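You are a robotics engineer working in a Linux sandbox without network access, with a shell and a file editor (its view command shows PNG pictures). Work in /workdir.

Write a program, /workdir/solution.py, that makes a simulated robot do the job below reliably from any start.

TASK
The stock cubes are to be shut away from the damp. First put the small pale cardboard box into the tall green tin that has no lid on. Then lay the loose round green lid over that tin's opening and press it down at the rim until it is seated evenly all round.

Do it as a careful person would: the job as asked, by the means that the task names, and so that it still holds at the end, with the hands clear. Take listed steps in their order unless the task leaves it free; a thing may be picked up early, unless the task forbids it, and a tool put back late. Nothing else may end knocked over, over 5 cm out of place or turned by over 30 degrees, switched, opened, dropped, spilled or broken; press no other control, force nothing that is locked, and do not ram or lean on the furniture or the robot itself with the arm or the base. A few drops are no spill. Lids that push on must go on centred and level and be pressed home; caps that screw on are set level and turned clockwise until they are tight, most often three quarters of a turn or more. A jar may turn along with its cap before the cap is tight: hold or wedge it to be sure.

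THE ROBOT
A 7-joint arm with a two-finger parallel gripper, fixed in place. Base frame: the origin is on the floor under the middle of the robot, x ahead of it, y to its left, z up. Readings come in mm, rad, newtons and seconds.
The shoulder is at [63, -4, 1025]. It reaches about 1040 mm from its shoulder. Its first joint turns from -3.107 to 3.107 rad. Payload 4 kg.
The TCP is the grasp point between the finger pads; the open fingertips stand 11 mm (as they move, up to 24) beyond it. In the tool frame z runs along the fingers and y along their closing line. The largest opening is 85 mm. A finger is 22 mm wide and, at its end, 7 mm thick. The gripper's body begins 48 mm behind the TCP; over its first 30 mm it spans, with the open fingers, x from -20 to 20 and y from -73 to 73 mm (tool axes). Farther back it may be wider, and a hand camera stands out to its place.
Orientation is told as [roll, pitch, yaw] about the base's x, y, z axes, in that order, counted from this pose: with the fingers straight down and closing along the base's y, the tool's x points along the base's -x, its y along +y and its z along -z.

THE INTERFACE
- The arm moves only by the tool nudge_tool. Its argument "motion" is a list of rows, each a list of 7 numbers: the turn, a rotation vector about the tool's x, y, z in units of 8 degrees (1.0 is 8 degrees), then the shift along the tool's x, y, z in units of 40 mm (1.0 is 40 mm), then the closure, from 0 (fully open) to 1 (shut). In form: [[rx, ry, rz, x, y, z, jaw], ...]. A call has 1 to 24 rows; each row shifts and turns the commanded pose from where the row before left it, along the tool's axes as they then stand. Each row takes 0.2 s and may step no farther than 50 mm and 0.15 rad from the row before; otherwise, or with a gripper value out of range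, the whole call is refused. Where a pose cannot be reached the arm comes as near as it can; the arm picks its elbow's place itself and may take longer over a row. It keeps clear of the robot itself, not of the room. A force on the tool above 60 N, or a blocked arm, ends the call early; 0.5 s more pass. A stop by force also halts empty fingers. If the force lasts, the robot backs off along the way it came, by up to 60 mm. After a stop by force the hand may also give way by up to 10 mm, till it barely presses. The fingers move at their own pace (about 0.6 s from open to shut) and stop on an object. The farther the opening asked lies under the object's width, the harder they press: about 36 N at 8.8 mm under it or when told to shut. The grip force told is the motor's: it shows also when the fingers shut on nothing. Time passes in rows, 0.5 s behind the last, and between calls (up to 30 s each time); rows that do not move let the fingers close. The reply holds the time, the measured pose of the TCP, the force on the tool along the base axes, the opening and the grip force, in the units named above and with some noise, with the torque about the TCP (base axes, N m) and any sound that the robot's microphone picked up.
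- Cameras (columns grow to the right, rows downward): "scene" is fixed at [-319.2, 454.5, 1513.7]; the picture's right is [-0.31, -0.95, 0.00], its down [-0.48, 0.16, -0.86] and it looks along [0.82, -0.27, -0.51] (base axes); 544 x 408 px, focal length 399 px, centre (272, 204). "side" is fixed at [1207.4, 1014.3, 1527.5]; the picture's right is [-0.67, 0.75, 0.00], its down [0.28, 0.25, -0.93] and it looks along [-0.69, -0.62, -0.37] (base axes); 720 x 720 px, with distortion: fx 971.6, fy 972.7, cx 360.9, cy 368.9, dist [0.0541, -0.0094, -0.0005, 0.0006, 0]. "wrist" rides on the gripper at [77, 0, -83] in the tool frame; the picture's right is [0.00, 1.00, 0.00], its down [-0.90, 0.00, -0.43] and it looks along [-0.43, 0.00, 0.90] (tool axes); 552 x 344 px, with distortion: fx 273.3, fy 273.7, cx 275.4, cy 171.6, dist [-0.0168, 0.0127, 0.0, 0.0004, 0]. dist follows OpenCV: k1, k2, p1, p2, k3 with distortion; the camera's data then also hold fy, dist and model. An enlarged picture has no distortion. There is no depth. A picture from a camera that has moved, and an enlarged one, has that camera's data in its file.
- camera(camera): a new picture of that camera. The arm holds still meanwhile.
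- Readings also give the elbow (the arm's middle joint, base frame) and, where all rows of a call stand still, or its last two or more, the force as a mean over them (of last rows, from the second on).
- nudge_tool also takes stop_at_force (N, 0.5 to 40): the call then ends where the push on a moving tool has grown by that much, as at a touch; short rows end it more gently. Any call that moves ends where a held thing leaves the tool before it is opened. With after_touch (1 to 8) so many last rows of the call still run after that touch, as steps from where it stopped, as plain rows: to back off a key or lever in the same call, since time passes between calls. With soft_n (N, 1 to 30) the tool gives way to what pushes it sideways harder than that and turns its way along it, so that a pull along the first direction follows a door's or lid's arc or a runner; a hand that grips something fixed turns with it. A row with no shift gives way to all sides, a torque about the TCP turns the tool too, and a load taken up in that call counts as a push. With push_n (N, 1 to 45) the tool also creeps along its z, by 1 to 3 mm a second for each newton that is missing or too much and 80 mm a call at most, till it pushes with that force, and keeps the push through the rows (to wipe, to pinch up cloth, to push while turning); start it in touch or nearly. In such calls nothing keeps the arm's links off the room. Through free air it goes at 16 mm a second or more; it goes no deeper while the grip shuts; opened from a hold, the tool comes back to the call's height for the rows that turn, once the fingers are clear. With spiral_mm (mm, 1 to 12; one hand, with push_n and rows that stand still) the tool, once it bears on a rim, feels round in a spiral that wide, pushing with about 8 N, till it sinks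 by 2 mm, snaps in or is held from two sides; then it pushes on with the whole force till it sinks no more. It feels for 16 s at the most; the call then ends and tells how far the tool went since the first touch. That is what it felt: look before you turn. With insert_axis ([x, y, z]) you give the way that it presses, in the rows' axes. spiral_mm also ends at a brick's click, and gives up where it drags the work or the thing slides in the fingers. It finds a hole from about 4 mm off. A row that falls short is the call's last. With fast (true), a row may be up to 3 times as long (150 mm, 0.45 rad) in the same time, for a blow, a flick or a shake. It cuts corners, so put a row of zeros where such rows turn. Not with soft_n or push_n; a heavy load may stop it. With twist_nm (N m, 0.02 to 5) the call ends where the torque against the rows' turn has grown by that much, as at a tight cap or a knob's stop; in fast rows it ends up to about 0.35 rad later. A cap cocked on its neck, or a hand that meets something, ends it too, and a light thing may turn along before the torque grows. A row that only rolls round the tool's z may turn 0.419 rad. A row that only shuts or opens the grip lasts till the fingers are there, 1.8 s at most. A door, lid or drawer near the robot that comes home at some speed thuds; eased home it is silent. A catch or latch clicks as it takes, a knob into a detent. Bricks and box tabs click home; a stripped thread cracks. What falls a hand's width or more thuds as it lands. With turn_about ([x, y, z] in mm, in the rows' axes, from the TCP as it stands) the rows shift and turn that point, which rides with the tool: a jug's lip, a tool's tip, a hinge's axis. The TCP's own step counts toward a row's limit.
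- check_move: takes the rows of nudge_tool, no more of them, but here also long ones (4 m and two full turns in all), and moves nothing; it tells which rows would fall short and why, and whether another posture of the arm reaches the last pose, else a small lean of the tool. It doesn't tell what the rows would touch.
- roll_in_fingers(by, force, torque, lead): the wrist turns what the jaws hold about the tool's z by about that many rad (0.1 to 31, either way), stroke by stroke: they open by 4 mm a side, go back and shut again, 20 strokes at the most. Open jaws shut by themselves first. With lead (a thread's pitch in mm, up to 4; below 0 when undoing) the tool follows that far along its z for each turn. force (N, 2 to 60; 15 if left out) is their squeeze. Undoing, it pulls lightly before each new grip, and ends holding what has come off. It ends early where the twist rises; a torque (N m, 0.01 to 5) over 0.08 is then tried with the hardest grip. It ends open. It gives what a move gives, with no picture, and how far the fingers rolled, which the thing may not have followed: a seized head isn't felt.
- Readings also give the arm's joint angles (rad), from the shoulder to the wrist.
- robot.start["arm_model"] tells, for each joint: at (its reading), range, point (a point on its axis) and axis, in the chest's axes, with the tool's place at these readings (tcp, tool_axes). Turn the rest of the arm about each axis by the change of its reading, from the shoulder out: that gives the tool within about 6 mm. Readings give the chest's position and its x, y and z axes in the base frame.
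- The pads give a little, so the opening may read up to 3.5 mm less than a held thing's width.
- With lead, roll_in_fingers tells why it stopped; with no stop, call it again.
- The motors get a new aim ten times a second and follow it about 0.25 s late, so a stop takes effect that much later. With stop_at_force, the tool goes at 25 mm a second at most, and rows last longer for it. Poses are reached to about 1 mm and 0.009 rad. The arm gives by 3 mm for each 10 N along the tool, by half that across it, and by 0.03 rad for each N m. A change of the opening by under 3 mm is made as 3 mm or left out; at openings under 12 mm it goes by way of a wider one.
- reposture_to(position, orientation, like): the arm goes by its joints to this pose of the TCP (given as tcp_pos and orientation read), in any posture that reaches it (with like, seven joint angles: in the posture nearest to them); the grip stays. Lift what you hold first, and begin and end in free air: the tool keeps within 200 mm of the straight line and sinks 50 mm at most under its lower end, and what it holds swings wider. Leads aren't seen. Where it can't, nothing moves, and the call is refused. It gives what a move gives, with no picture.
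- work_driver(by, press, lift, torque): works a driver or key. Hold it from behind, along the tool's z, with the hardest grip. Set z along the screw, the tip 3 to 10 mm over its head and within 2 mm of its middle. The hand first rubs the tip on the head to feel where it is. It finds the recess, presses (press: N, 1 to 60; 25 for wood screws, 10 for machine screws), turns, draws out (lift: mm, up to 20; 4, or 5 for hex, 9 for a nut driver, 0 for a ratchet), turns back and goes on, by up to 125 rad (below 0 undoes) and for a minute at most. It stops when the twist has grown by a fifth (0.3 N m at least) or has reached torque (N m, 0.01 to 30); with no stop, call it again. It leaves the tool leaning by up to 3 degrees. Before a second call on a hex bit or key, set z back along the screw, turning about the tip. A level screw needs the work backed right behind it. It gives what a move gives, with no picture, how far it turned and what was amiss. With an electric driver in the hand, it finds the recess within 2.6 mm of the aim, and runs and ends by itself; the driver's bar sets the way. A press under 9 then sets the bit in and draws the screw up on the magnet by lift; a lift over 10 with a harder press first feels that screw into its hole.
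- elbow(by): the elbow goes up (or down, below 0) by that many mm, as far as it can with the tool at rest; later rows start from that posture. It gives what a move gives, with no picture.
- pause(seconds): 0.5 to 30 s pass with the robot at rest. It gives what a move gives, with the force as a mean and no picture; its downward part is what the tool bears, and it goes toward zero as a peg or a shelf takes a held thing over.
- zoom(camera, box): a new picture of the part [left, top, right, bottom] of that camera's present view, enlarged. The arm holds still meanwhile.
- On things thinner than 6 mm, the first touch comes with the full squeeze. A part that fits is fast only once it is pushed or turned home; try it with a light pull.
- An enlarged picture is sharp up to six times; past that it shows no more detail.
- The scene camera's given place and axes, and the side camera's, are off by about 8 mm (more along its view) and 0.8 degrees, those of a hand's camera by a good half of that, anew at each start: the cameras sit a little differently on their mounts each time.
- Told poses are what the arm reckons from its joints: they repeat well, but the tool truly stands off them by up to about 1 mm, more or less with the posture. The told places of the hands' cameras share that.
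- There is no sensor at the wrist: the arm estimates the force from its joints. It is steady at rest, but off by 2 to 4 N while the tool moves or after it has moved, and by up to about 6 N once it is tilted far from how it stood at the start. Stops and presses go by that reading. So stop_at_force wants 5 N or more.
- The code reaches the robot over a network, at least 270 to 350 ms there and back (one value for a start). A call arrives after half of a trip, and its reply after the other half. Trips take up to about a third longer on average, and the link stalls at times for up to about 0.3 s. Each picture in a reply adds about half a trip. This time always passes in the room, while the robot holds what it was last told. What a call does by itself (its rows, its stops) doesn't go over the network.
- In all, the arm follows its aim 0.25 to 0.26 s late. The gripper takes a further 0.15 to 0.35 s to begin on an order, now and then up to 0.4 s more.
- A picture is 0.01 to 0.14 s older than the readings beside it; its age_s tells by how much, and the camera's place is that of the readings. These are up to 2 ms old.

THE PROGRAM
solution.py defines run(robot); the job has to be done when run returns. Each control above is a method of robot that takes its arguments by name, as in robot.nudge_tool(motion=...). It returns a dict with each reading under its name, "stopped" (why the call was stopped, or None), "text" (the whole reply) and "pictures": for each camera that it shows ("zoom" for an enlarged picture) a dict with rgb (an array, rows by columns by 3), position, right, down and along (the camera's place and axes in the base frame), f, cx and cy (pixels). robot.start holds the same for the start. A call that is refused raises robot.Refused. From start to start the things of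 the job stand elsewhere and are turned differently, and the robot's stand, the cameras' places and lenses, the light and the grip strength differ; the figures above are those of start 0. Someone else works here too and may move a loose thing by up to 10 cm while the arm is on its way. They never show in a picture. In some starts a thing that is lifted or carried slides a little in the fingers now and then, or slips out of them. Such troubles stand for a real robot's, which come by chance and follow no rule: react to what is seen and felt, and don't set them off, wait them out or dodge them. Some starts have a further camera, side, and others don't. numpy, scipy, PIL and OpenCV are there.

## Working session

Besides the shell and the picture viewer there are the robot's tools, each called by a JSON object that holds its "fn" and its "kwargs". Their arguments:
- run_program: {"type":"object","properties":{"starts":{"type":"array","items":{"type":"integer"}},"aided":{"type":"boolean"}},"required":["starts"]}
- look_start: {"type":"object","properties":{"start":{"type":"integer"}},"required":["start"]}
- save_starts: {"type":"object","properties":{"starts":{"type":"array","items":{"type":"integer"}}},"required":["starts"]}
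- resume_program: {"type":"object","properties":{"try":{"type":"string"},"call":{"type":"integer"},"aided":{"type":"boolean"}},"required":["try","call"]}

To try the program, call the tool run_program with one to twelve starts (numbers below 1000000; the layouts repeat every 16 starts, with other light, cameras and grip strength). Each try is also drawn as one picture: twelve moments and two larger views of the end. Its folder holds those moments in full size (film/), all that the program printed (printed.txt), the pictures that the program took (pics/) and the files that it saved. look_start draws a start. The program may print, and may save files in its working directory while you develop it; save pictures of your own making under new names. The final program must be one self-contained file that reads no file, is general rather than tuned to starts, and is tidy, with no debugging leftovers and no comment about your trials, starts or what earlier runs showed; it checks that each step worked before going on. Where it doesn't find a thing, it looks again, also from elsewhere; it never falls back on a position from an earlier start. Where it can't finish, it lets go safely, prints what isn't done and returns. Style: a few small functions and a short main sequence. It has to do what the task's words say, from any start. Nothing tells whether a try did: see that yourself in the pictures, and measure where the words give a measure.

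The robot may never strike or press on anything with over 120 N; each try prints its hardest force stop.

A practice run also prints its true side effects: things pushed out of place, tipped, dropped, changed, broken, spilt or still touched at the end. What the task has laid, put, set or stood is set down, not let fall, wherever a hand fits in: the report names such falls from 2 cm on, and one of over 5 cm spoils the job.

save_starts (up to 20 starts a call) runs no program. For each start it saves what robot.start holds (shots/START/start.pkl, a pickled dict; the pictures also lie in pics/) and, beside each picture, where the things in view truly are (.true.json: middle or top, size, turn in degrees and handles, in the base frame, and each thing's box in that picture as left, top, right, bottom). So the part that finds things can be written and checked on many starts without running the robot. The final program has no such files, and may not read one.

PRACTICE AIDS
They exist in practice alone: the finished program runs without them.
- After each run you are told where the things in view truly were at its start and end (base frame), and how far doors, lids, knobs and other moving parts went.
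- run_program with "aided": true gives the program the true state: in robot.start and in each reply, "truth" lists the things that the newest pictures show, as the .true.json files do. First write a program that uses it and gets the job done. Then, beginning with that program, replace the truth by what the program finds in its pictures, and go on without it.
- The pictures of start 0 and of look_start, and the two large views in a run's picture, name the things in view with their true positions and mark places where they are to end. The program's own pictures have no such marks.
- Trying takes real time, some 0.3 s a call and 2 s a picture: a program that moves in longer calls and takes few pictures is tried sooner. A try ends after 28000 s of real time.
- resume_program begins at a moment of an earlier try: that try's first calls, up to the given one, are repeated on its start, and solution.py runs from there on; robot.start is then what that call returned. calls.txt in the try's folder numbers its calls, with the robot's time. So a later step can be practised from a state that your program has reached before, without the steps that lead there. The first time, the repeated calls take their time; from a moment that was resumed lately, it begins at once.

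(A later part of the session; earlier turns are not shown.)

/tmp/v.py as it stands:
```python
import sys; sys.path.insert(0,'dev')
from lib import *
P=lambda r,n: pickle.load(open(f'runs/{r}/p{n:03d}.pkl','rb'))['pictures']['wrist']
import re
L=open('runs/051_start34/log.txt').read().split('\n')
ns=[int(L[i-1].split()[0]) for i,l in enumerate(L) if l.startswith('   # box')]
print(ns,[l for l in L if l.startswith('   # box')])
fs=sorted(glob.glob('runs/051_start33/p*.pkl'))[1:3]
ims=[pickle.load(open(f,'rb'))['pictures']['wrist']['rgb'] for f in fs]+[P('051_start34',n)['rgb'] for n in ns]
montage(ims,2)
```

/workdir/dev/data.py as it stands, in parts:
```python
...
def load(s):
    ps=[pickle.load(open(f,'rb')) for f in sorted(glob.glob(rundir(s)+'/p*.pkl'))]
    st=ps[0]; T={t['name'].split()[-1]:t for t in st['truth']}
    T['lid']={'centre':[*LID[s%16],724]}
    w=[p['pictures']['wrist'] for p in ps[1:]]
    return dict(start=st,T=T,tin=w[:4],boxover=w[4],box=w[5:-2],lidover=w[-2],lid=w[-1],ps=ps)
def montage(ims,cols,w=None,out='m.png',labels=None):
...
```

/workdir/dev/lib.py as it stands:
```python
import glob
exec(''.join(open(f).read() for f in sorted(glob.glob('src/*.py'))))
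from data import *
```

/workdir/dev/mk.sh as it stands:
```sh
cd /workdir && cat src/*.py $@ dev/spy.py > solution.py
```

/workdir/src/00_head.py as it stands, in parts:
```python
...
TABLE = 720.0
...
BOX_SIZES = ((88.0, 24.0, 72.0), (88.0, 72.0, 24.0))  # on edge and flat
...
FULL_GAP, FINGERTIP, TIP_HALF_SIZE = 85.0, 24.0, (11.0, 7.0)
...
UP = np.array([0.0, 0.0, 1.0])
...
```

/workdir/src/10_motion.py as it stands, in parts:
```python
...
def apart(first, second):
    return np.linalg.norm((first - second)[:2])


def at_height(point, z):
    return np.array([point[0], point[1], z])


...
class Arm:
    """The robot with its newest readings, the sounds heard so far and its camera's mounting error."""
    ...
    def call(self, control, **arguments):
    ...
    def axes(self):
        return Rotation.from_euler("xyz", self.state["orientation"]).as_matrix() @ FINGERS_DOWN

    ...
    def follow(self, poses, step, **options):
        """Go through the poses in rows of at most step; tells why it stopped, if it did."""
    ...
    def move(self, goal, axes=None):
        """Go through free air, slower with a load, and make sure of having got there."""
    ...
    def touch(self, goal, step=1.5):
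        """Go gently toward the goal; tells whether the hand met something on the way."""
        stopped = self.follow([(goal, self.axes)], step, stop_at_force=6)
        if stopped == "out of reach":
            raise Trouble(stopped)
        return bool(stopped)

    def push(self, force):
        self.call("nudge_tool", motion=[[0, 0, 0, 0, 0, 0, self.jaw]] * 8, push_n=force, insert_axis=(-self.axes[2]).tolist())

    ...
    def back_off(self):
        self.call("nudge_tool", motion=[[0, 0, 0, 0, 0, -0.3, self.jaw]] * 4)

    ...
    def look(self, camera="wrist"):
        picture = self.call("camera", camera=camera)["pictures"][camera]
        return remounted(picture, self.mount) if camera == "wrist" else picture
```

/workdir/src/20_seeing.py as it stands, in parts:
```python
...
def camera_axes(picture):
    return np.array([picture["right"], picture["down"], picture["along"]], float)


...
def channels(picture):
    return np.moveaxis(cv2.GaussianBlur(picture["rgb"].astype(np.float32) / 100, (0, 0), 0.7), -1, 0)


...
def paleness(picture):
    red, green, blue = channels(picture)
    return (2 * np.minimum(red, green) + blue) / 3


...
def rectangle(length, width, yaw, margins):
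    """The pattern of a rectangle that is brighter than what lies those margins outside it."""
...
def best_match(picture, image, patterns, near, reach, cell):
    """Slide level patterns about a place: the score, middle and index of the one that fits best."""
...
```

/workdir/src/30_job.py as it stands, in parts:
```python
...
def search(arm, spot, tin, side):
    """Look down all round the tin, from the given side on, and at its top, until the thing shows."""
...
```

View /workdir/m.png

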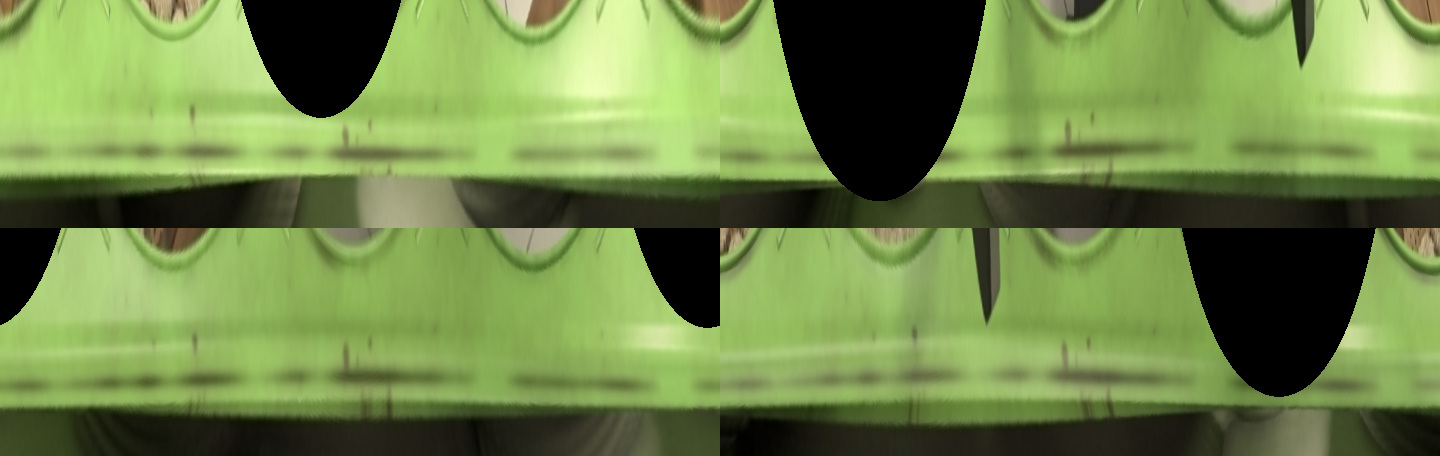

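```bash
cd /workdir && sed -i "s/fs=sorted(glob.glob('runs\/051_start33\/p\*.pkl'))\[1:3\]/fs=[f for f in sorted(glob.glob('runs\/051_start33\/p*.pkl'))[1:5] if 'wrist' in pickle.load(open(f,'rb'))['pictures']][:2]/" /tmp/v.py && python /tmp/v.py >/dev/null && head -12 runs/051_start33/log.txt | cut -c1-200
```

```text
1 2.1 persist/survey/unwind repos {'position': [401.7680579068287, 244.12004136202052, 1228.0], 'orientation': [0.008414791730458226, -0.005402959295878862, -0.3797732465952184], 'like': [0.6202494859
2 3.5 persist/survey/find_tin/aim/travel/move nudge {'motion': 3} [492.6, 290.6, 1192.3] [0.033, -0.021, -0.379] F [-0.8, 0.5, -1.0] gap 85.1 0.1 J [0.6, 0.5, 0.1, 0.7, -0.0, 1.9, 2.2]  
3 persist/survey/find_tin/look camera {'camera': 'wrist'}  [('box', [660.0, 154.0, 756.0], -156.0, 0), ('tin', [458.0, 307.0, 894.0], -17.0, 0)]
   # tin 0.28 [ 460.  305. 1068.]
   # tin fit [459.66 308.03] 60 97
   # tin 0.28 [ 460.  305. 1068.]
   # tin fit [459.66 308.03] 60 97
4 persist/survey/find_tin/tin_places/look camera {'camera': 'scene'}  [('box', [660.0, 154.0, 756.0], -156.0, 0), ('tin', [458.0, 307.0, 894.0], -17.0, 0)]
5 5.6 persist/survey/find_tin/aim/travel/move nudge {'motion': 1} [491.9, 290.7, 1193.6] [0.036, -0.023, -0.379] F [-0.1, 0.2, -1.2] gap 85.1 0.1 J [0.6, 0.5, 0.1, 0.7, -0.0, 1.9, 2.2]  
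6 persist/survey/find_tin/look camera {'camera': 'wrist'}  [('box', [660.0, 154.0, 756.0], -156.0, 0), ('tin', [458.0, 307.0, 894.0], -17.0, 0)]
   # tin 0.3 [ 460.  305. 1068.]
   # tin fit [459.51 308.07] 58 97
```

View /workdir/m.png

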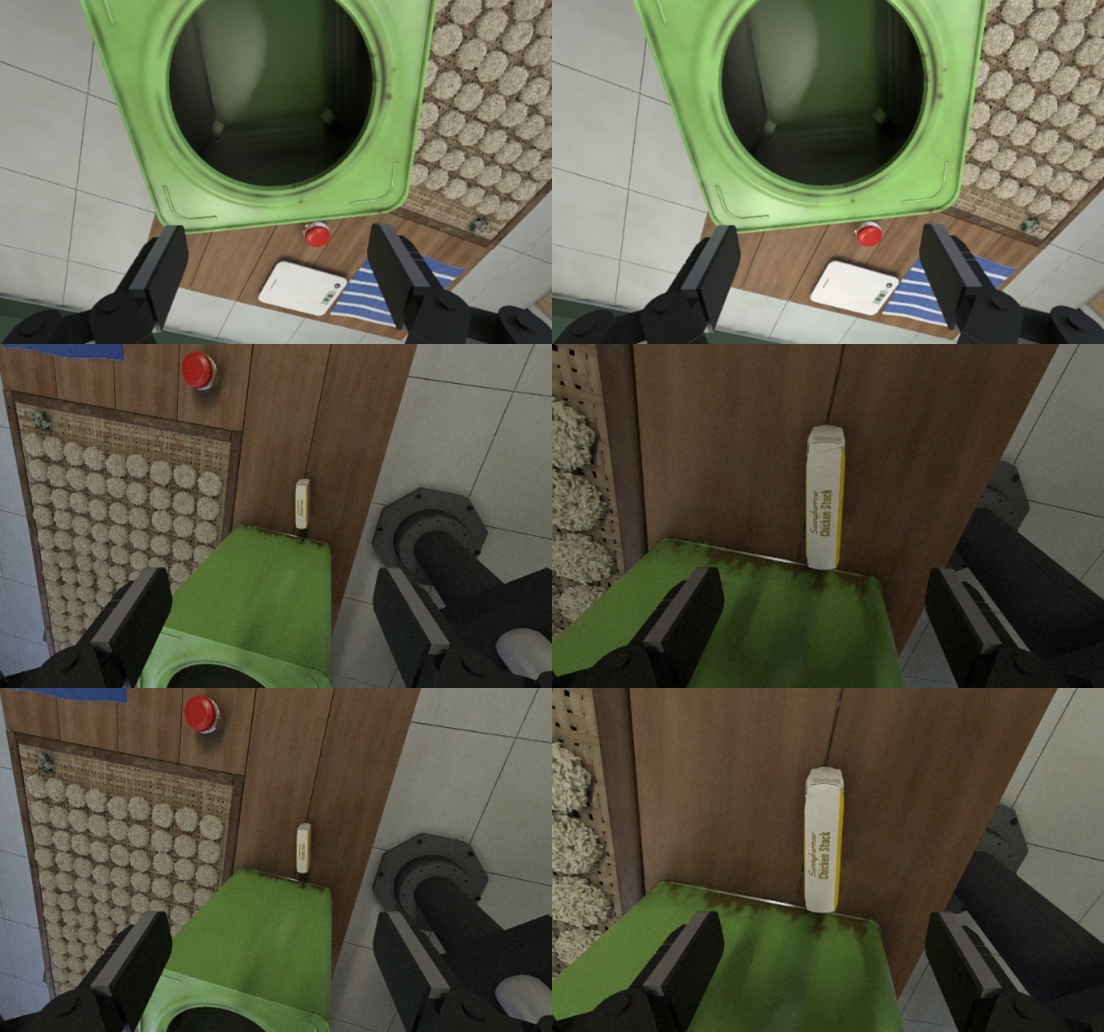

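```bash
cd /workdir && cat dev/t_box.py | head -40; nproc; cat > dev/t_box2.py <<'E'
import sys; sys.path.insert(0,'dev')
from lib import *
from multiprocessing import Pool
def note(*a): pass
def items():
    for d in sorted(sum((glob.glob(f'runs/{p}_start*') for p in sys.argv[1:]),[])):
        box=None
        for f in sorted(glob.glob(d+'/p*.pkl')):
            l=pickle.load(open(f,'rb'))
            for t in l.get('truth',[]):
                if t['name'].endswith('box'): box=np.array(t['centre'])
            w=l.get('where','')
            if 'wrist' in l['pictures'] and box is not None and ('search' in w or 'close_in' in w or not w and f[-7:-4]!='000'): yield f,box,w
def base(p):
    r,g,b=channels(p); return (2*np.minimum(r,g)+b)/3
V={'abs':base,'mean':lambda p:base(p)/base(p).mean(),'p90':lambda p:base(p)/np.percentile(base(p),90),'log.2':lambda p:np.log(base(p)+.2),'log.5':lambda p:np.log(base(p)+.5),
   'max':lambda p:base(p)/np.percentile(channels(p).max(0),95)}
def work(it):
    f,box,w=it; p=pickle.load(open(f,'rb'))['pictures']['wrist']
    a=np.array(p['along']); pos=np.array(p['position']); near=pos+a*(TABLE-pos[2])/a[2]
    out=[]
    for k,v in V.items():
        im=v(p); best=max((best_match(p,im,[rectangle(*s[:2],y,[7,20]) for y in np.radians(np.arange(0,180,12))],at_height(near,TABLE+s[2]),260,4) for s in BOX_SIZES),key=lambda m:m[0])
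        out.append((best[0],apart(best[1],box)<20))
    return f,w,out
if __name__=='__main__':
    R=Pool().map(work,list(items()))
    for i,k in enumerate(V):
        t=sorted((round(o[i][0],2),f[5:16]) for f,w,o in R if o[i][1]); n=sorted(((round(o[i][0],2),f[5:]) for f,w,o in R if not o[i][1]),reverse=True)
        print(k,len(t),'true',[x[0] for x in t[:8]],'false',len(n),[x[0] for x in n[:8]],t[0][1],n[0][1])
E
time python dev/t_box2.py 027 028 031 032 051
```

```text
import sys,time; sys.path.insert(0,'dev')
from lib import *
D={s:load(s) for s in range(16,32)}
def lin(p):
    r,g,b=np.exp(channels(p)); return (g+b)/2/100
def mn(p):
    r,g,b=np.exp(channels(p)); return np.minimum(r,g)/100
def rgmin(p):
    r,g,b=np.exp(channels(p)); return (np.minimum(r,g)+b/2)/150
feat={'log':paleness,'lin':lin,'mn':mn,'rg':rgmin}[sys.argv[1]]
t=time.time()
YAWS=np.radians(np.arange(0,180,10))
for s,d in D.items():
    c=np.array(d['T']['box']['centre']); row=[]
    for p in [d['boxover'],d['box'][0],d['box'][-1],d['lidover'],d['lid'],d['tin'][0]]:
        im=feat(p); o=p['position']; r=[]
        for L,W,H in BOX_SIZES[:2]:
            sc,m,k=best_match(p,im,[rectangle(L,W,y) for y in YAWS],at_height(o,TABLE+H),400,4,8)
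            r.append('%.2f/%3.0f'%(sc,np.linalg.norm((m-c)[:2])))
        row.append(' '.join(r)+' |')
    print(s,*row)
print(time.time()-t)
2
abs 49 true [0.7, 0.78, 0.8, 0.81, 0.82, 0.86, 0.87, 0.87] false 46 [0.89, 0.68, 0.65, 0.54, 0.52, 0.52, 0.51, 0.5] 051_start34 051_start39/p047.pkl
mean 49 true [0.9, 0.92, 0.95, 0.95, 1.01, 1.01, 1.02, 1.04] false 46 [0.97, 0.96, 0.86, 0.65, 0.52, 0.52, 0.5, 0.5] 051_start36 032_start23/p048.pkl
p90 49 true [0.49, 0.58, 0.61, 0.62, 0.62, 0.62, 0.64, 0.65] false 46 [0.51, 0.48, 0.47, 0.32, 0.31, 0.3, 0.29, 0.29] 051_start38 051_start32/p050.pkl
log.2 49 true [0.59, 0.61, 0.62, 0.63, 0.63, 0.67, 0.67, 0.68] false 46 [0.7, 0.67, 0.66, 0.51, 0.5, 0.5, 0.5, 0.46] 051_start36 051_start32/p050.pkl
log.5 49 true [0.5, 0.5, 0.51, 0.52, 0.52, 0.55, 0.56, 0.56] false 46 [0.53, 0.52, 0.48, 0.39, 0.38, 0.38, 0.38, 0.36] 051_start36 051_start39/p047.pkl
max 49 true [0.46, 0.51, 0.51, 0.52, 0.53, 0.53, 0.53, 0.54] false 46 [0.42, 0.42, 0.4, 0.29, 0.26, 0.26, 0.26, 0.25] 051_start38 051_start39/p047.pkl
real	0m56.691s
user	1m28.261s
sys	0m11.357s
```

```bash
cd /workdir && cat > /tmp/v.py <<'E'
import sys; sys.path.insert(0,'dev')
from lib import *
def note(*a): print(*a)
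ims=[]
for f in ['051_start39/p047','032_start23/p048','051_start32/p050','051_start38/p021']:
    try: l=pickle.load(open(f'runs/{f}.pkl','rb'))
    except: continue
    p=l['pictures']['wrist']; a=np.array(p['along']); pos=np.array(p['position']); near=pos+a*(TABLE-pos[2])/a[2]
    im=paleness(p); best=max((best_match(p,im,[rectangle(*s[:2],y,[7,20]) for y in np.radians(np.arange(0,180,12))],at_height(near,TABLE+s[2]),260,4) for s in BOX_SIZES),key=lambda m:m[0])
    print(f,l.get('where'),best)
    loc=camera_axes(p)@(best[1]-pos); rgb=p['rgb'].copy(); cv2.circle(rgb,(int(p['cx']+p['f']*loc[0]/loc[2]),int(p['cy']+p['f']*loc[1]/loc[2])),6,(255,0,0),2); ims.append(rgb)
montage(ims,2)
E
python /tmp/v.py
```

```text
051_start39/p047 persist/lay_lid/take_lid/close_in/look (0.8922023773193359, array([194.28528369, 397.93253546, 792.        ]), 10)
032_start23/p048 persist/lay_lid/take_lid/close_in/look (0.6827633380889893, array([126.87238169, 440.88122576, 792.        ]), 6)
051_start32/p050 persist/lay_lid/take_lid/close_in/look (0.6530851721763611, array([188.8934541, 305.7019671, 792.       ]), 6)
```

View /workdir/m.png

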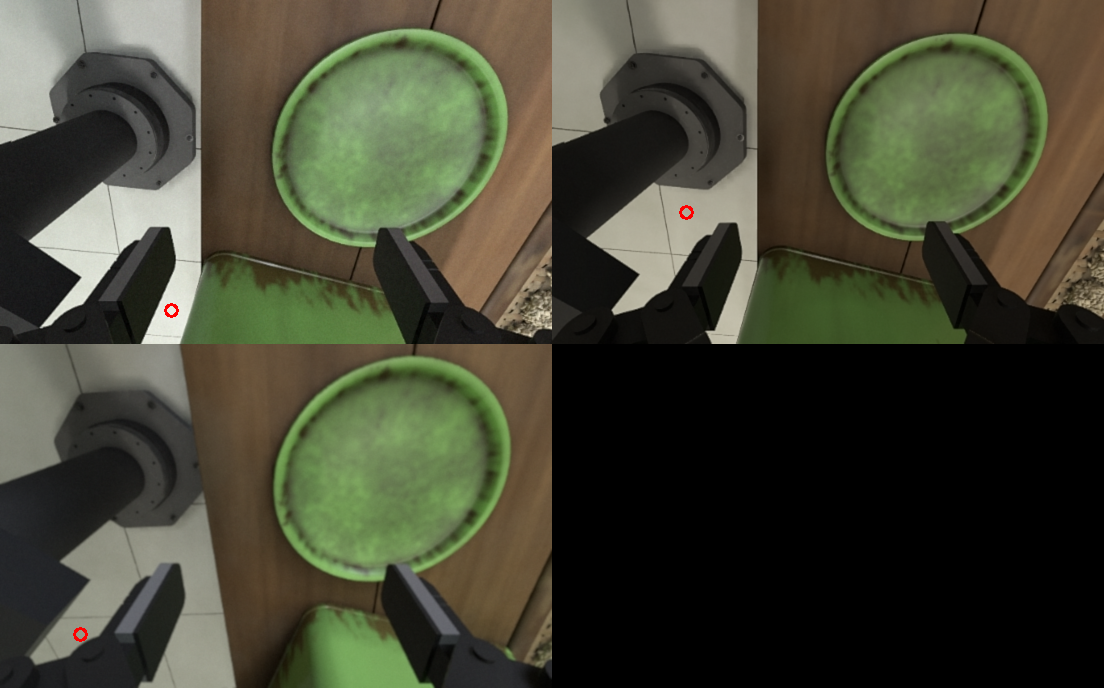

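```bash
cd /workdir && for s in 33 34 36 37 38; do grep -E "seat_lid/press_rim" runs/051_start$s/log.txt | head -8 | cut -c1-175 | sed 's/persist\/seat_lid\///; s/nudge //' | grep -E "push|back_off" | head -3; done
cat > dev/e15.py <<'E'
def run(robot):
    arm = Arm(robot); arm.jaw = 1.0
    z0 = arm.tip_height; tcp, axes = arm.tcp, arm.axes
    for k in range(3):
        arm.call("nudge_tool", motion=[[0.25, 0, 0, 0, 0, 0, 1.0]] * 2 + [[0] * 6 + [1.0]] * 2, push_n=38, turn_about=[0, 0, FINGERTIP], insert_axis=(-arm.axes[2]).tolist())
        note("rock", k, arm.tip_height - z0, arm.sounds, arm.state["force"])
    arm.back_off()
    note("off", arm.sounds)
    arm.move(tcp + 20 * UP, axes)
    arm.touch(tcp - 5 * UP); arm.push(6); note("after", arm.tip_height - z0, arm.sounds)
    arm.back_off(); arm.look()
E
sh dev/mk.sh dev/e15.py
```

```text
167 317.8 press_rim/push {'motion': 8, 'push_n': 20, 'insert_axis': [-0.0019999986666669337, -0.0009999978333343417, 0.9999975000017085]} [430.4, 361.2,
168 320.2 press_rim/push {'motion': 8, 'push_n': 38, 'insert_axis': [-0.008999878500492074, 0.0049997766689033225, 0.9999470008056615]} [430.3, 361.1, 1
169 321.8 press_rim/back_off {'motion': 4} [430.4, 361.8, 1108.2] [-0.005, 0.002, -2.67] F [0.6, -1.3, 0.0] gap 0.0 19.2 J [0.8, 0.5, 0.1, 1.0, -0.1, 1.
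105 213.2 press_rim/push {'motion': 8, 'push_n': 20, 'insert_axis': [0.002999995500002025, -0.001999989666679683, 0.9999935000130415]} [455.2, 442.8, 10
106 215.7 press_rim/push {'motion': 8, 'push_n': 38, 'insert_axis': [-0.006999942833473393, 0.009999588339250375, 0.9999255017416916]} [455.1, 442.5, 10
107 217.4 press_rim/back_off {'motion': 4} [455.3, 443.0, 1105.5] [0.003, -0.005, 3.09] F [0.3, 1.1, -2.2] gap 0.0 35.6 J [0.9, 0.8, 0.1, 0.5, -0.1, 1.9
97 195.2 press_rim/push {'motion': 8, 'push_n': 20, 'insert_axis': [-0.003999989333341866, 0.004999939166912707, 0.9999795001367077]} [480.4, 292.9, 108
98 197.7 press_rim/push {'motion': 8, 'push_n': 38, 'insert_axis': [-0.007999914666939733, 0.0049998191682127015, 0.9999555005967048]} [480.3, 292.8, 10
99 199.3 press_rim/back_off {'motion': 4} [479.9, 292.7, 1109.4] [-0.002, 0.0, 3.131] F [0.8, -1.4, -1.6] gap 0.0 26.2 J [0.7, 0.5, 0.3, 1.0, -0.1, 1.6,
95 210.5 press_rim/push {'motion': 8, 'push_n': 20, 'insert_axis': [-0.0019999986666669333, -2.710505431213761e-20, 0.9999980000006667]} [481.1, 339.3, 
96 213.0 press_rim/push {'motion': 8, 'push_n': 38, 'insert_axis': [-0.006999942833473393, 0.008999658004369174, 0.9999350013656552]} [481.0, 339.1, 108
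97 214.7 press_rim/back_off {'motion': 4} [480.7, 339.1, 1108.7] [-0.004, 0.004, 2.917] F [-0.3, 1.3, 0.9] gap 0.0 27.7 J [0.8, 0.6, 0.2, 0.9, -0.1, 1.7
91 189.1 press_rim/push {'motion': 8, 'push_n': 20, 'insert_axis': [-0.0, 0.004999979166692708, 0.9999875000260418]} [406.7, 386.0, 1087.2] [-0.01, 0.00
92 191.5 press_rim/push {'motion': 8, 'push_n': 38, 'insert_axis': [-0.008999878500492074, 0.009999428343650326, 0.9999095027150088]} [406.7, 385.9, 108
93 193.1 press_rim/back_off {'motion': 4} [406.9, 385.8, 1110.0] [-0.003, -0.002, -2.81] F [0.8, -0.1, 0.0] gap 0.0 26.9 J [0.9, 0.5, 0.1, 1.0, -0.1, 1.
```

{"fn": "resume_program", "kwargs": {"try": "051_start36", "call": 98, "aided": true}}

```text
start 36: the program ran to its end; ended at 214 s after 9 calls; force stops 0; side effects: none; picture: runs/052_start36/film.png
truly, at the start (base frame, mm): stock cube box middle [712.0, 149.0, 756.0], turned -12.0 degrees; stained cracker tin middle [480.0, 231.0, 894.0], turned -133.0 degrees
truly, at the end (base frame, mm): stock cube box middle [480.0, 233.0, 760.0], turned -36.0 degrees; stained cracker tin middle [480.0, 231.0, 894.0], turned -133.0 degrees; stained tin lid middle [480.0, 232.0, 1068.0], turned 104.0 degrees; drying rice cake middle [591.0, 436.0, 727.0], turned 109.0 degrees; drying rice cake middle [636.0, 391.0, 727.0], turned -159.0 degrees
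truly, parts that move: dial turns from 0 (shut) to 355 (open) degrees: 0 at the start, 0 to 0 on the way, 0 at the end
```

```bash
cd /workdir && cut -c1-200 $(ls -d runs/* | tail -1)/log.txt
```

```text
1 199.3  nudge {'motion': 4, 'push_n': 38, 'turn_about': [0, 0, 24.0], 'insert_axis': [-0.013999542671148514, 0.013998170738375195, 0.9998040128049988]} [480.3, 291.3, 1086.2] [-0.083, 0.016, 3.133] F
   # rock 0 -0.72  [-3.1, -2.5, 36.9]
2 200.9  nudge {'motion': 4, 'push_n': 38, 'turn_about': [0, 0, 24.0], 'insert_axis': [-0.015999317342071415, 0.08289412340692671, 0.996429920340204]} [480.1, 289.7, 1086.0] [-0.159, 0.012, 3.131] F [
   # rock 1 -1.19  [-3.8, -3.3, 38.2]
3 202.6  nudge {'motion': 4, 'push_n': 38, 'turn_about': [0, 0, 24.0], 'insert_axis': [-0.011999712002073592, 0.15831950014832055, 0.9873150169954132]} [480.1, 287.9, 1085.9] [-0.229, 0.016, 3.131] F 
   # rock 2 -1.49  [-4.2, -1.4, 38.4]
4 204.2 back_off nudge {'motion': 4} [480.0, 277.9, 1107.7] [-0.208, -0.002, 3.13] F [0.3, -1.0, -1.0] gap 0.0 26.0 J [0.6, 0.4, 0.2, 1.2, -0.3, 1.5, -0.4]  
   # off 
5 205.5 move nudge {'motion': 2} [480.8, 292.8, 1106.9] [-0.012, 0.014, 3.129] F [0.2, -2.3, -0.8] gap 0.0 25.7 J [0.7, 0.5, 0.2, 1.0, -0.1, 1.6, -0.5]  
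6 209.4 touch nudge {'motion': 17, 'stop_at_force': 6} [479.0, 292.6, 1088.4] [-0.014, 0.012, 3.131] F [-0.2, 0.0, 1.1] gap 0.0 24.7 J [0.7, 0.5, 0.2, 1.1, -0.1, 1.6, -0.5] stopped in row 16: the forc
7 211.8 push nudge {'motion': 8, 'push_n': 6, 'insert_axis': [-0.011999712002073594, 0.013998534716171736, 0.9998300095204521]} [479.2, 292.6, 1088.1] [-0.016, 0.014, 3.129] F [-0.3, 0.2, 5.6] gap 0.0
   # after 1.59 
8 213.4 back_off nudge {'motion': 4} [478.6, 292.2, 1132.7] [-0.014, 0.012, 3.129] F [1.1, -0.4, -1.6] gap 0.0 25.3 J [0.7, 0.5, 0.2, 1.0, -0.1, 1.7, -0.5]  ['heard: snap']
9 look camera {'camera': 'wrist'}  [('box', [480.0, 233.0, 760.0], -36.0, 0), ('tin', [480.0, 231.0, 894.0], -133.0, 0), ('lid', [480.0, 232.0, 1068.0], 104.0, 0)]
```

```bash
cd /workdir && cat > dev/presses.py <<'E'
import glob,re,sys
for d in sorted(sum((glob.glob(f'runs/{p}_start*') for p in sys.argv[1:]),[])):
    L=open(d+'/log.txt').read().split('\n'); cur=[]; print(d)
    for l in L:
        if 'press_rim' in l and 'poise' not in l:
            z=float(re.search(r'\} \[[-\d.]+, [-\d.]+, ([-\d.]+)\]',l).group(1)); F=float(re.search(r'F \[[-\d.]+, [-\d.]+, ([-\d.]+)\]',l).group(1))
            cur.append((z,F,'SNAP' if 'snap' in l else ''))
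        if '# pressed' in l:
            first=float(l.split()[2]); print('   ',' | '.join('%.1f %2.0fN %s'%(z-cur[0][0]+first,F,s) for z,F,s in cur[:-1]),'|| off',cur[-1][2]); cur=[]
E
python dev/presses.py 051
```

```text
runs/051_start32
    -3.1  4N  | -4.3 20N  | -4.8 38N  || off SNAP
    -4.4  2N  | -5.2 20N  | -5.4 38N  || off 
    -4.6  3N  | -5.0 21N  | -5.4 38N  || off 
    -4.7  3N  | -5.3 21N  | -5.7 38N  || off 
runs/051_start33
    -3.1  4N  | -4.6 20N  | -4.8 37N  || off 
    -3.0  3N  | -4.6 19N  | -4.8 38N  || off 
    -3.4  6N  | -4.9 20N  | -5.3 38N SNAP || off 
    -4.1  2N  | -4.5 19N  | -4.5 39N  || off 
runs/051_start34
    -2.8  4N  | -4.4 20N  | -4.6 38N  || off 
    -2.9  2N  | -4.6 20N  | -4.8 37N  || off 
    -3.3  4N  | -5.0 20N SNAP | -5.2 38N  || off 
    -3.6  3N  | -3.9 20N  | -4.2 38N  || off 
runs/051_start35
runs/051_start36
    -3.4  4N  | -4.7 20N  | -5.0 38N  || off SNAP
    -2.8  6N  | -3.1 21N  | -3.3 38N  || off 
    -3.0  4N  | -3.3 20N  | -3.4 37N  || off 
    -2.8  4N  | -3.2 20N  | -3.3 37N  || off 
    -3.0  7N  | -3.3 19N  | -3.4 37N  || off 
    -2.8  6N  | -3.0 19N  | -3.2 38N  || off 
    -2.9  6N  | -3.1 21N  | -3.3 37N  || off 
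    -2.7  5N  | -3.0 19N  | -3.2 38N  || off 
runs/051_start37
    -3.1  6N  | -4.7 20N  | -4.9 38N  || off 
    -3.2  6N  | -4.7 20N  | -5.0 39N  || off 
    -3.5  7N  | -4.7 21N  | -5.1 39N SNAP || off 
    -4.1  3N  | -4.4 20N  | -4.6 38N  || off 
runs/051_start38
    -3.0  5N  | -4.5 20N  | -4.8 38N  || off SNAP
    -2.9  5N  | -3.1 19N  | -3.3 37N  || off 
    -3.0  5N  | -3.2 19N  | -3.4 38N  || off 
    -2.9  4N  | -3.2 20N  | -3.4 39N  || off 
    -3.0  3N  | -3.3 20N  | -3.5 38N  || off 
    -2.7  4N  | -3.0 20N  | -3.2 38N  || off 
    -2.7  4N  | -3.0 20N  | -3.2 38N  || off 
    -2.9  5N  | -3.2 20N  | -3.4 37N  || off 
runs/051_start39
    -3.5  6N  | -5.1 19N  | -5.5 38N  || off SNAP
    -5.1  1N  | -5.5 20N  | -5.6 39N  || off 
    -4.7  3N  | -5.0 21N  | -5.2 38N  || off 
    -5.0  3N  | -5.4 21N  | -5.5 38N  || off 
```

```bash
cd /workdir && grep -E "press_rim/push" runs/051_start39/log.txt | head -2 | cut -c1-60; cat > dev/e16.py <<'E'
def run(robot):
    arm = Arm(robot); arm.jaw = 1.0
    z0 = arm.tip_height; tcp, axes = arm.tcp, arm.axes
    out = []
    for k in range(16):
        arm.sounds = ""
        arm.call("nudge_tool", motion=[[0, 0, 0, 0, 0, -1 / 40, 1.0]] + [[0] * 6 + [1.0]] * 2)
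        out.append("%.1f/%.0f%s" % (arm.tip_height - z0, arm.state["force"][2], arm.sounds[6:]))
        if arm.tip_height - z0 > 4: break
    note(*out)
    arm.move(tcp + 10 * UP, axes); arm.sounds = ""
    arm.touch(tcp - 5 * UP); arm.push(6); note("after", arm.tip_height - z0, arm.sounds)
    arm.push(38); note("after38", arm.tip_height - z0, arm.sounds)
    arm.back_off(); note(arm.sounds); arm.look()
E
sh dev/mk.sh dev/e16.py
```

```text
95 190.4 persist/seat_lid/press_rim/push nudge {'motion': 8,
96 192.8 persist/seat_lid/press_rim/push nudge {'motion': 8,
```

{"fn": "resume_program", "kwargs": {"try": "051_start38", "call": 92, "aided": true}}

```text
start 38: the program ran to its end; ended at 226 s after 23 calls; force stops 0; side effects: none; picture: runs/053_start38/film.png
truly, at the start (base frame, mm): stock cube box middle [570.0, 115.0, 756.0], turned 32.0 degrees; stained cracker tin middle [426.0, 328.0, 894.0], turned 153.0 degrees
truly, at the end (base frame, mm): stock cube box middle [422.0, 329.0, 760.0], turned -21.0 degrees; stained cracker tin middle [426.0, 328.0, 894.0], turned 153.0 degrees; stained tin lid middle [425.0, 328.0, 1068.0], turned 102.0 degrees; drying rice cake middle [555.0, 542.0, 727.0], turned 109.0 degrees; drying rice cake middle [601.0, 497.0, 727.0], turned -159.0 degrees; drying rice cake middle [511.0, 586.0, 727.0], turned 153.0 degrees
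truly, parts that move: dial turns from 0 (shut) to 355 (open) degrees: 0 at the start, 0 to 0 on the way, 0 at the end
```

{"fn": "resume_program", "kwargs": {"try": "051_start39", "call": 96, "aided": true}}

```text
start 39: the program ran to its end; ended at 228 s after 23 calls; force stops 0; side effects: none; picture: runs/054_start39/film.png
truly, at the start (base frame, mm): stock cube box middle [683.0, 219.0, 756.0], turned -29.0 degrees; stained cracker tin middle [364.0, 371.0, 894.0], turned -146.0 degrees
truly, at the end (base frame, mm): stock cube box middle [362.0, 374.0, 760.0], turned -17.0 degrees; stained cracker tin middle [364.0, 372.0, 894.0], turned -146.0 degrees; stained tin lid middle [364.0, 371.0, 1066.0], turned 126.0 degrees; drying rice cake middle [511.0, 586.0, 727.0], turned 153.0 degrees; drying rice cake middle [555.0, 542.0, 727.0], turned 109.0 degrees; drying rice cake middle [473.0, 625.0, 728.0], turned 157.0 degrees; drying rice cake middle [601.0, 497.0, 727.0], turned -159.0 degrees; drying rice cake middle [436.0, 661.0, 728.0], turned -71.0 degrees
truly, parts that move: dial turns from 0 (shut) to 355 (open) degrees: 0 at the start, 0 to 0 on the way, 0 at the end
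```

{"fn": "resume_program", "kwargs": {"try": "051_start37", "call": 96, "aided": true}}

```text
start 37: the program ran to its end; ended at 248 s after 23 calls; force stops 0; side effects: none; picture: runs/055_start37/film.png
truly, at the start (base frame, mm): stock cube box middle [583.0, 63.0, 756.0], turned -57.0 degrees; stained cracker tin middle [467.0, 281.0, 894.0], turned -56.0 degrees
truly, at the end (base frame, mm): stock cube box middle [475.0, 275.0, 760.0], turned -31.0 degrees; stained cracker tin middle [467.0, 281.0, 894.0], turned -56.0 degrees; stained tin lid middle [467.0, 281.0, 1068.0], turned 100.0 degrees; drying rice cake middle [601.0, 426.0, 727.0], turned -159.0 degrees; drying rice cake middle [555.0, 471.0, 727.0], turned 109.0 degrees; drying rice cake middle [645.0, 382.0, 728.0], turned 59.0 degrees; drying rice cake middle [511.0, 516.0, 727.0], turned 153.0 degrees; drying rice cake middle [687.0, 340.0, 727.0], turned -56.0 degrees; drying rice cake middle [644.0, 466.0, 727.0], turned -150.0 degrees; drying rice cake middle [597.0, 513.0, 727.0], turned -34.0 degrees; drying rice cake middle [687.0, 426.0, 727.0], turned -147.0 degrees
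truly, parts that move: dial turns from 0 (shut) to 355 (open) degrees: 0 at the start, 0 to 0 on the way, 0 at the end
```

```bash
cd /workdir && for d in $(ls -d runs/* | tail -3); do echo $d; grep "#" $d/log.txt; done
```

```text
runs/053_start38
   # 0.0/35 0.0/35 0.1/33 0.1/32 0.1/31 0.1/29 0.2/28 0.2/26 0.2/24 0.3/23 0.3/22 0.3/20 0.5/19 0.5/18 0.5/16 0.8/15
   # after 2.04 heard: snap
   # after38 1.41 heard: snap
   # heard: snap
runs/054_start39
   # -0.1/38 0.1/36 0.1/35 0.1/34 0.1/32 0.1/31 0.1/29 0.1/28 0.2/26 0.2/25 0.2/24 0.2/22 0.2/21 0.2/21 0.3/20 0.3/18
   # after 0.16 
   # after38 -0.22 
   # 
runs/055_start37
   # -0.1/38 -0.0/36 -0.0/35 -0.0/34 0.1/32 0.1/31 0.1/29 0.1/28 0.1/26 0.1/25 0.3/24 0.4/22 0.3/21 0.4/20 0.6/18 0.6/17
   # after 2.15 
   # after38 1.32 
   # 
```

```bash
cd /workdir && cat > dev/e16.py <<'E'
def run(robot):
    arm = Arm(robot); arm.jaw = 1.0
    z0 = arm.tip_height; tcp, axes = arm.tcp, arm.axes
    out = []
    def lid():
        t = [t for t in arm.call("camera", camera="wrist")["truth"] if t["name"].endswith("lid")]
        return (t[0]["centre"], t[0]["foot_top_z"], t[0]["tilt"]) if t else None
    note("loaded", lid())
    for f in (20, 15, 12, 10, 8, 6, 4, 2, 1):
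        arm.sounds = ""
        arm.push(f)
        out.append("%.1f/%.0f%s" % (arm.tip_height - z0, arm.state["force"][2], arm.sounds[6:]))
    note(*out); arm.sounds = ""
    arm.move(tcp + 10 * UP, axes); note("up", arm.sounds, lid()); arm.sounds = ""
    arm.touch(tcp - 5 * UP); note("touch", arm.sounds); arm.push(6); note("after", arm.tip_height - z0, arm.sounds)
    arm.push(38); note("after38", arm.tip_height - z0, arm.sounds, lid())
    arm.back_off(); note(arm.sounds, lid())
E
sh dev/mk.sh dev/e16.py
```

```text
(no output)
```

{"fn": "resume_program", "kwargs": {"try": "051_start38", "call": 92, "aided": true}}

```text
start 38: the program ran to its end; ended at 226 s after 18 calls; force stops 0; side effects: none; picture: runs/056_start38/film.png
truly, at the start (base frame, mm): stock cube box middle [570.0, 115.0, 756.0], turned 32.0 degrees; stained cracker tin middle [426.0, 328.0, 894.0], turned 153.0 degrees
truly, at the end (base frame, mm): stained cracker tin middle [426.0, 328.0, 894.0], turned 153.0 degrees; stained tin lid middle [425.0, 328.0, 1068.0], turned 102.0 degrees; drying rice cake middle [555.0, 542.0, 727.0], turned 109.0 degrees; drying rice cake middle [601.0, 497.0, 727.0], turned -159.0 degrees; drying rice cake middle [511.0, 586.0, 727.0], turned 153.0 degrees
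```

{"fn": "resume_program", "kwargs": {"try": "051_start39", "call": 96, "aided": true}}

```text
start 39: the program ran to its end; ended at 227 s after 18 calls; force stops 0; side effects: none; picture: runs/057_start39/film.png
truly, at the start (base frame, mm): stock cube box middle [683.0, 219.0, 756.0], turned -29.0 degrees; stained cracker tin middle [364.0, 371.0, 894.0], turned -146.0 degrees
truly, at the end (base frame, mm): stained cracker tin middle [364.0, 371.0, 894.0], turned -146.0 degrees; stained tin lid middle [364.0, 372.0, 1066.0], turned 126.0 degrees; drying rice cake middle [511.0, 586.0, 727.0], turned 153.0 degrees; drying rice cake middle [555.0, 542.0, 727.0], turned 109.0 degrees; drying rice cake middle [473.0, 625.0, 728.0], turned 157.0 degrees; drying rice cake middle [601.0, 497.0, 727.0], turned -159.0 degrees; drying rice cake middle [436.0, 661.0, 728.0], turned -71.0 degrees
```

{"fn": "resume_program", "kwargs": {"try": "051_start37", "call": 96, "aided": true}}

```text
start 37: the program ran to its end; ended at 248 s after 18 calls; force stops 0; side effects: none; picture: runs/058_start37/film.png
truly, at the start (base frame, mm): stock cube box middle [583.0, 63.0, 756.0], turned -57.0 degrees; stained cracker tin middle [467.0, 281.0, 894.0], turned -56.0 degrees
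truly, at the end (base frame, mm): stained cracker tin middle [467.0, 281.0, 894.0], turned -56.0 degrees; stained tin lid middle [467.0, 281.0, 1068.0], turned 100.0 degrees; drying rice cake middle [601.0, 426.0, 727.0], turned -159.0 degrees; drying rice cake middle [555.0, 471.0, 727.0], turned 109.0 degrees; drying rice cake middle [645.0, 382.0, 728.0], turned 59.0 degrees; drying rice cake middle [511.0, 516.0, 727.0], turned 153.0 degrees; drying rice cake middle [687.0, 340.0, 727.0], turned -56.0 degrees; drying rice cake middle [644.0, 466.0, 727.0], turned -150.0 degrees; drying rice cake middle [597.0, 513.0, 727.0], turned -34.0 degrees; drying rice cake middle [687.0, 426.0, 727.0], turned -147.0 degrees
```

```bash
cd /workdir && for d in $(ls -d runs/* | tail -3); do echo $d; grep "#" $d/log.txt; done
```

```text
runs/056_start38
   # loaded ([426.0, 328.0, 1068.0], [1062.0, 1074.0], 1)
   # 0.4/19 0.5/16 0.6/12 0.6/10 0.9/8 2.3/6 2.5/4 2.6/1 2.6/1
   # up heard: snap ([425.0, 328.0, 1068.0], [1064.0, 1073.0], 0)
   # touch 
   # after 2.13 
   # after38 1.61  ([425.0, 328.0, 1068.0], [1064.0, 1073.0], 0)
   #  ([425.0, 328.0, 1068.0], [1064.0, 1073.0], 0)
runs/057_start39
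   # loaded ([364.0, 372.0, 1066.0], [1062.0, 1071.0], 0)
   # 0.2/20 0.4/14 0.5/11 0.5/10 0.5/7 0.6/6 0.5/4 0.5/3 snap 0.6/0
   # up  ([364.0, 372.0, 1066.0], [1062.0, 1071.0], 0)
   # touch 
   # after 0.51 
   # after38 -0.38  ([364.0, 372.0, 1066.0], [1062.0, 1071.0], 0)
   #  ([364.0, 372.0, 1066.0], [1062.0, 1071.0], 0)
runs/058_start37
   # loaded ([467.0, 281.0, 1068.0], [1062.0, 1074.0], 1)
   # 0.3/21 0.6/16 0.7/11 0.7/10 1.4/8 2.0/6 2.2/4 2.3/2 2.3/0
   # up  ([467.0, 281.0, 1068.0], [1064.0, 1073.0], 0)
   # touch 
   # after 1.76 
   # after38 -0.24  ([467.0, 281.0, 1068.0], [1062.0, 1074.0], 1)
   #  ([467.0, 281.0, 1068.0], [1064.0, 1073.0], 0)
```

```bash
cd /workdir && cat > dev/e17.py <<'E'
def run(robot):
    arm = Arm(robot); arm.jaw = 1.0
    z0 = arm.tip_height; tcp, axes = arm.tcp, arm.axes
    def lid():
        t = [t for t in arm.call("camera", camera="wrist")["truth"] if t["name"].endswith("lid")]
        return (t[0]["centre"], t[0]["foot_top_z"], t[0]["tilt"]) if t else None
    L = lid(); c = np.array(L[0]); inward = (c - tcp) * [1, 1, 0]; inward /= np.linalg.norm(inward)
    arm.push(45); note("45N", arm.tip_height - z0, arm.sounds, lid())
    for k in range(7):
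        arm.follow([(arm.tcp + 10 * inward, arm.axes)], 2, push_n=40)
        note(apart(arm.tcp, c), arm.tip_height - z0, arm.state["force"], arm.sounds, lid())
    arm.back_off(); note(arm.sounds, lid())
E
sh dev/mk.sh dev/e17.py; for d in runs/04[5-9]_start* runs/050*; do echo $d $(grep -o "('tin'[^)]*), ('lid'[^)]*)" $d/log.txt | tail -1); done
```

```text
runs/045_start18 ('tin', [453.0, 382.0, 894.0], 135.0, 0), ('lid', [453.0, 382.0, 1066.0], 112.0, 0)
runs/046_start23 ('tin', [364.0, 371.0, 894.0], -146.0, 0), ('lid', [364.0, 371.0, 1066.0], 133.0, 0)
runs/047_start16 ('tin', [483.0, 329.0, 895.0], -65.0, 1), ('lid', [481.0, 328.0, 1068.0], 117.0, 1)
runs/048_start26 ('tin', [433.0, 277.0, 894.0], 46.0, 0), ('lid', [433.0, 277.0, 1068.0], 101.0, 0)
runs/049_start27 ('tin', [595.0, 293.0, 895.0], -60.0, 1), ('lid', [592.0, 291.0, 1068.0], 104.0, 1)
runs/050_start26 ('tin', [432.0, 277.0, 894.0], 46.0, 0), ('lid', [433.0, 277.0, 1068.0], 101.0, 0)
```

{"fn": "resume_program", "kwargs": {"try": "051_start38", "call": 92, "aided": true}}

```text
start 38: the program ran to its end; ended at 214 s after 19 calls; force stops 0; side effects: old tin was pushed out of place; picture: runs/059_start38/film.png
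truly, at the start (base frame, mm): stock cube box middle [570.0, 115.0, 756.0], turned 32.0 degrees; stained cracker tin middle [426.0, 328.0, 894.0], turned 153.0 degrees
truly, at the end (base frame, mm): stained cracker tin middle [445.0, 271.0, 894.0], turned 153.0 degrees; stained tin lid middle [446.0, 270.0, 1066.0], turned 102.0 degrees
```

{"fn": "resume_program", "kwargs": {"try": "051_start37", "call": 96, "aided": true}}

```text
start 37: the program ran to its end; ended at 236 s after 19 calls; force stops 1, the hardest at 60 N; side effects: old tin was pushed out of place; picture: runs/060_start37/film.png
truly, at the start (base frame, mm): stock cube box middle [583.0, 63.0, 756.0], turned -57.0 degrees; stained cracker tin middle [467.0, 281.0, 894.0], turned -56.0 degrees
truly, at the end (base frame, mm): stained cracker tin middle [453.0, 219.0, 894.0], turned -56.0 degrees; stained tin lid middle [453.0, 219.0, 1066.0], turned 100.0 degrees; drying rice cake middle [601.0, 426.0, 727.0], turned -159.0 degrees; drying rice cake middle [645.0, 382.0, 728.0], turned 59.0 degrees; drying rice cake middle [555.0, 471.0, 727.0], turned 109.0 degrees; drying rice cake middle [687.0, 340.0, 727.0], turned -56.0 degrees
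```

```bash
cd /workdir && for d in $(ls -d runs/* | tail -2); do echo $d; grep "#" $d/log.txt; done
```

```text
runs/059_start38
   # 45N -0.54  ([426.0, 328.0, 1066.0], [1062.0, 1071.0], 0)
   # 60.56 -0.6 [-0.2, 13.4, 40.0]  ([426.0, 328.0, 1066.0], [1062.0, 1071.0], 0)
   # 54.96 -0.45 [-1.8, 19.1, 38.1]  ([427.0, 324.0, 1066.0], [1062.0, 1071.0], 0)
   # 43.64 -0.37 [-3.0, 16.1, 39.9]  ([431.0, 313.0, 1066.0], [1062.0, 1071.0], 0)
   # 31.72 -0.23 [-3.7, 13.4, 40.9]  ([434.0, 302.0, 1066.0], [1062.0, 1071.0], 0)
   # 25.93 -0.48 [-2.8, 19.1, 39.6]  ([436.0, 297.0, 1066.0], [1062.0, 1071.0], 0)
   # 12.81 -0.46 [-4.5, 16.1, 38.7]  ([441.0, 285.0, 1066.0], [1062.0, 1071.0], 0)
   # 0.91 -0.41 [-2.0, 11.6, 41.8]  ([445.0, 274.0, 1066.0], [1062.0, 1071.0], 0)
   # heard: snap ([446.0, 270.0, 1066.0], [1062.0, 1071.0], 0)
runs/060_start37
   # 45N -0.02 heard: snap ([467.0, 281.0, 1066.0], [1062.0, 1071.0], 0)
   # 59.23 -0.83 [2.3, 12.3, 38.7] heard: snap ([467.0, 281.0, 1066.0], [1062.0, 1071.0], 0)
   # 50.93 -0.68 [5.0, 15.1, 41.9] heard: snap ([465.0, 273.0, 1066.0], [1062.0, 1071.0], 0)
   # 39.05 -0.92 [2.0, 13.0, 39.4] heard: snap ([463.0, 262.0, 1066.0], [1062.0, 1071.0], 0)
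   # 29.4 -0.72 [3.1, 10.7, 39.2] heard: snap ([461.0, 253.0, 1066.0], [1062.0, 1071.0], 0)
   # 20.77 -0.85 [4.4, 16.8, 40.2] heard: snap ([459.0, 245.0, 1066.0], [1062.0, 1071.0], 0)
   # 11.61 -0.88 [4.3, 16.7, 39.4] heard: snap ([457.0, 236.0, 1066.0], [1062.0, 1071.0], 0)
   # 1.28 -0.96 [2.3, 15.8, 42.4] heard: snap ([455.0, 227.0, 1066.0], [1062.0, 1071.0], 0)
   # heard: snap ([453.0, 219.0, 1066.0], [1062.0, 1071.0], 0)
```

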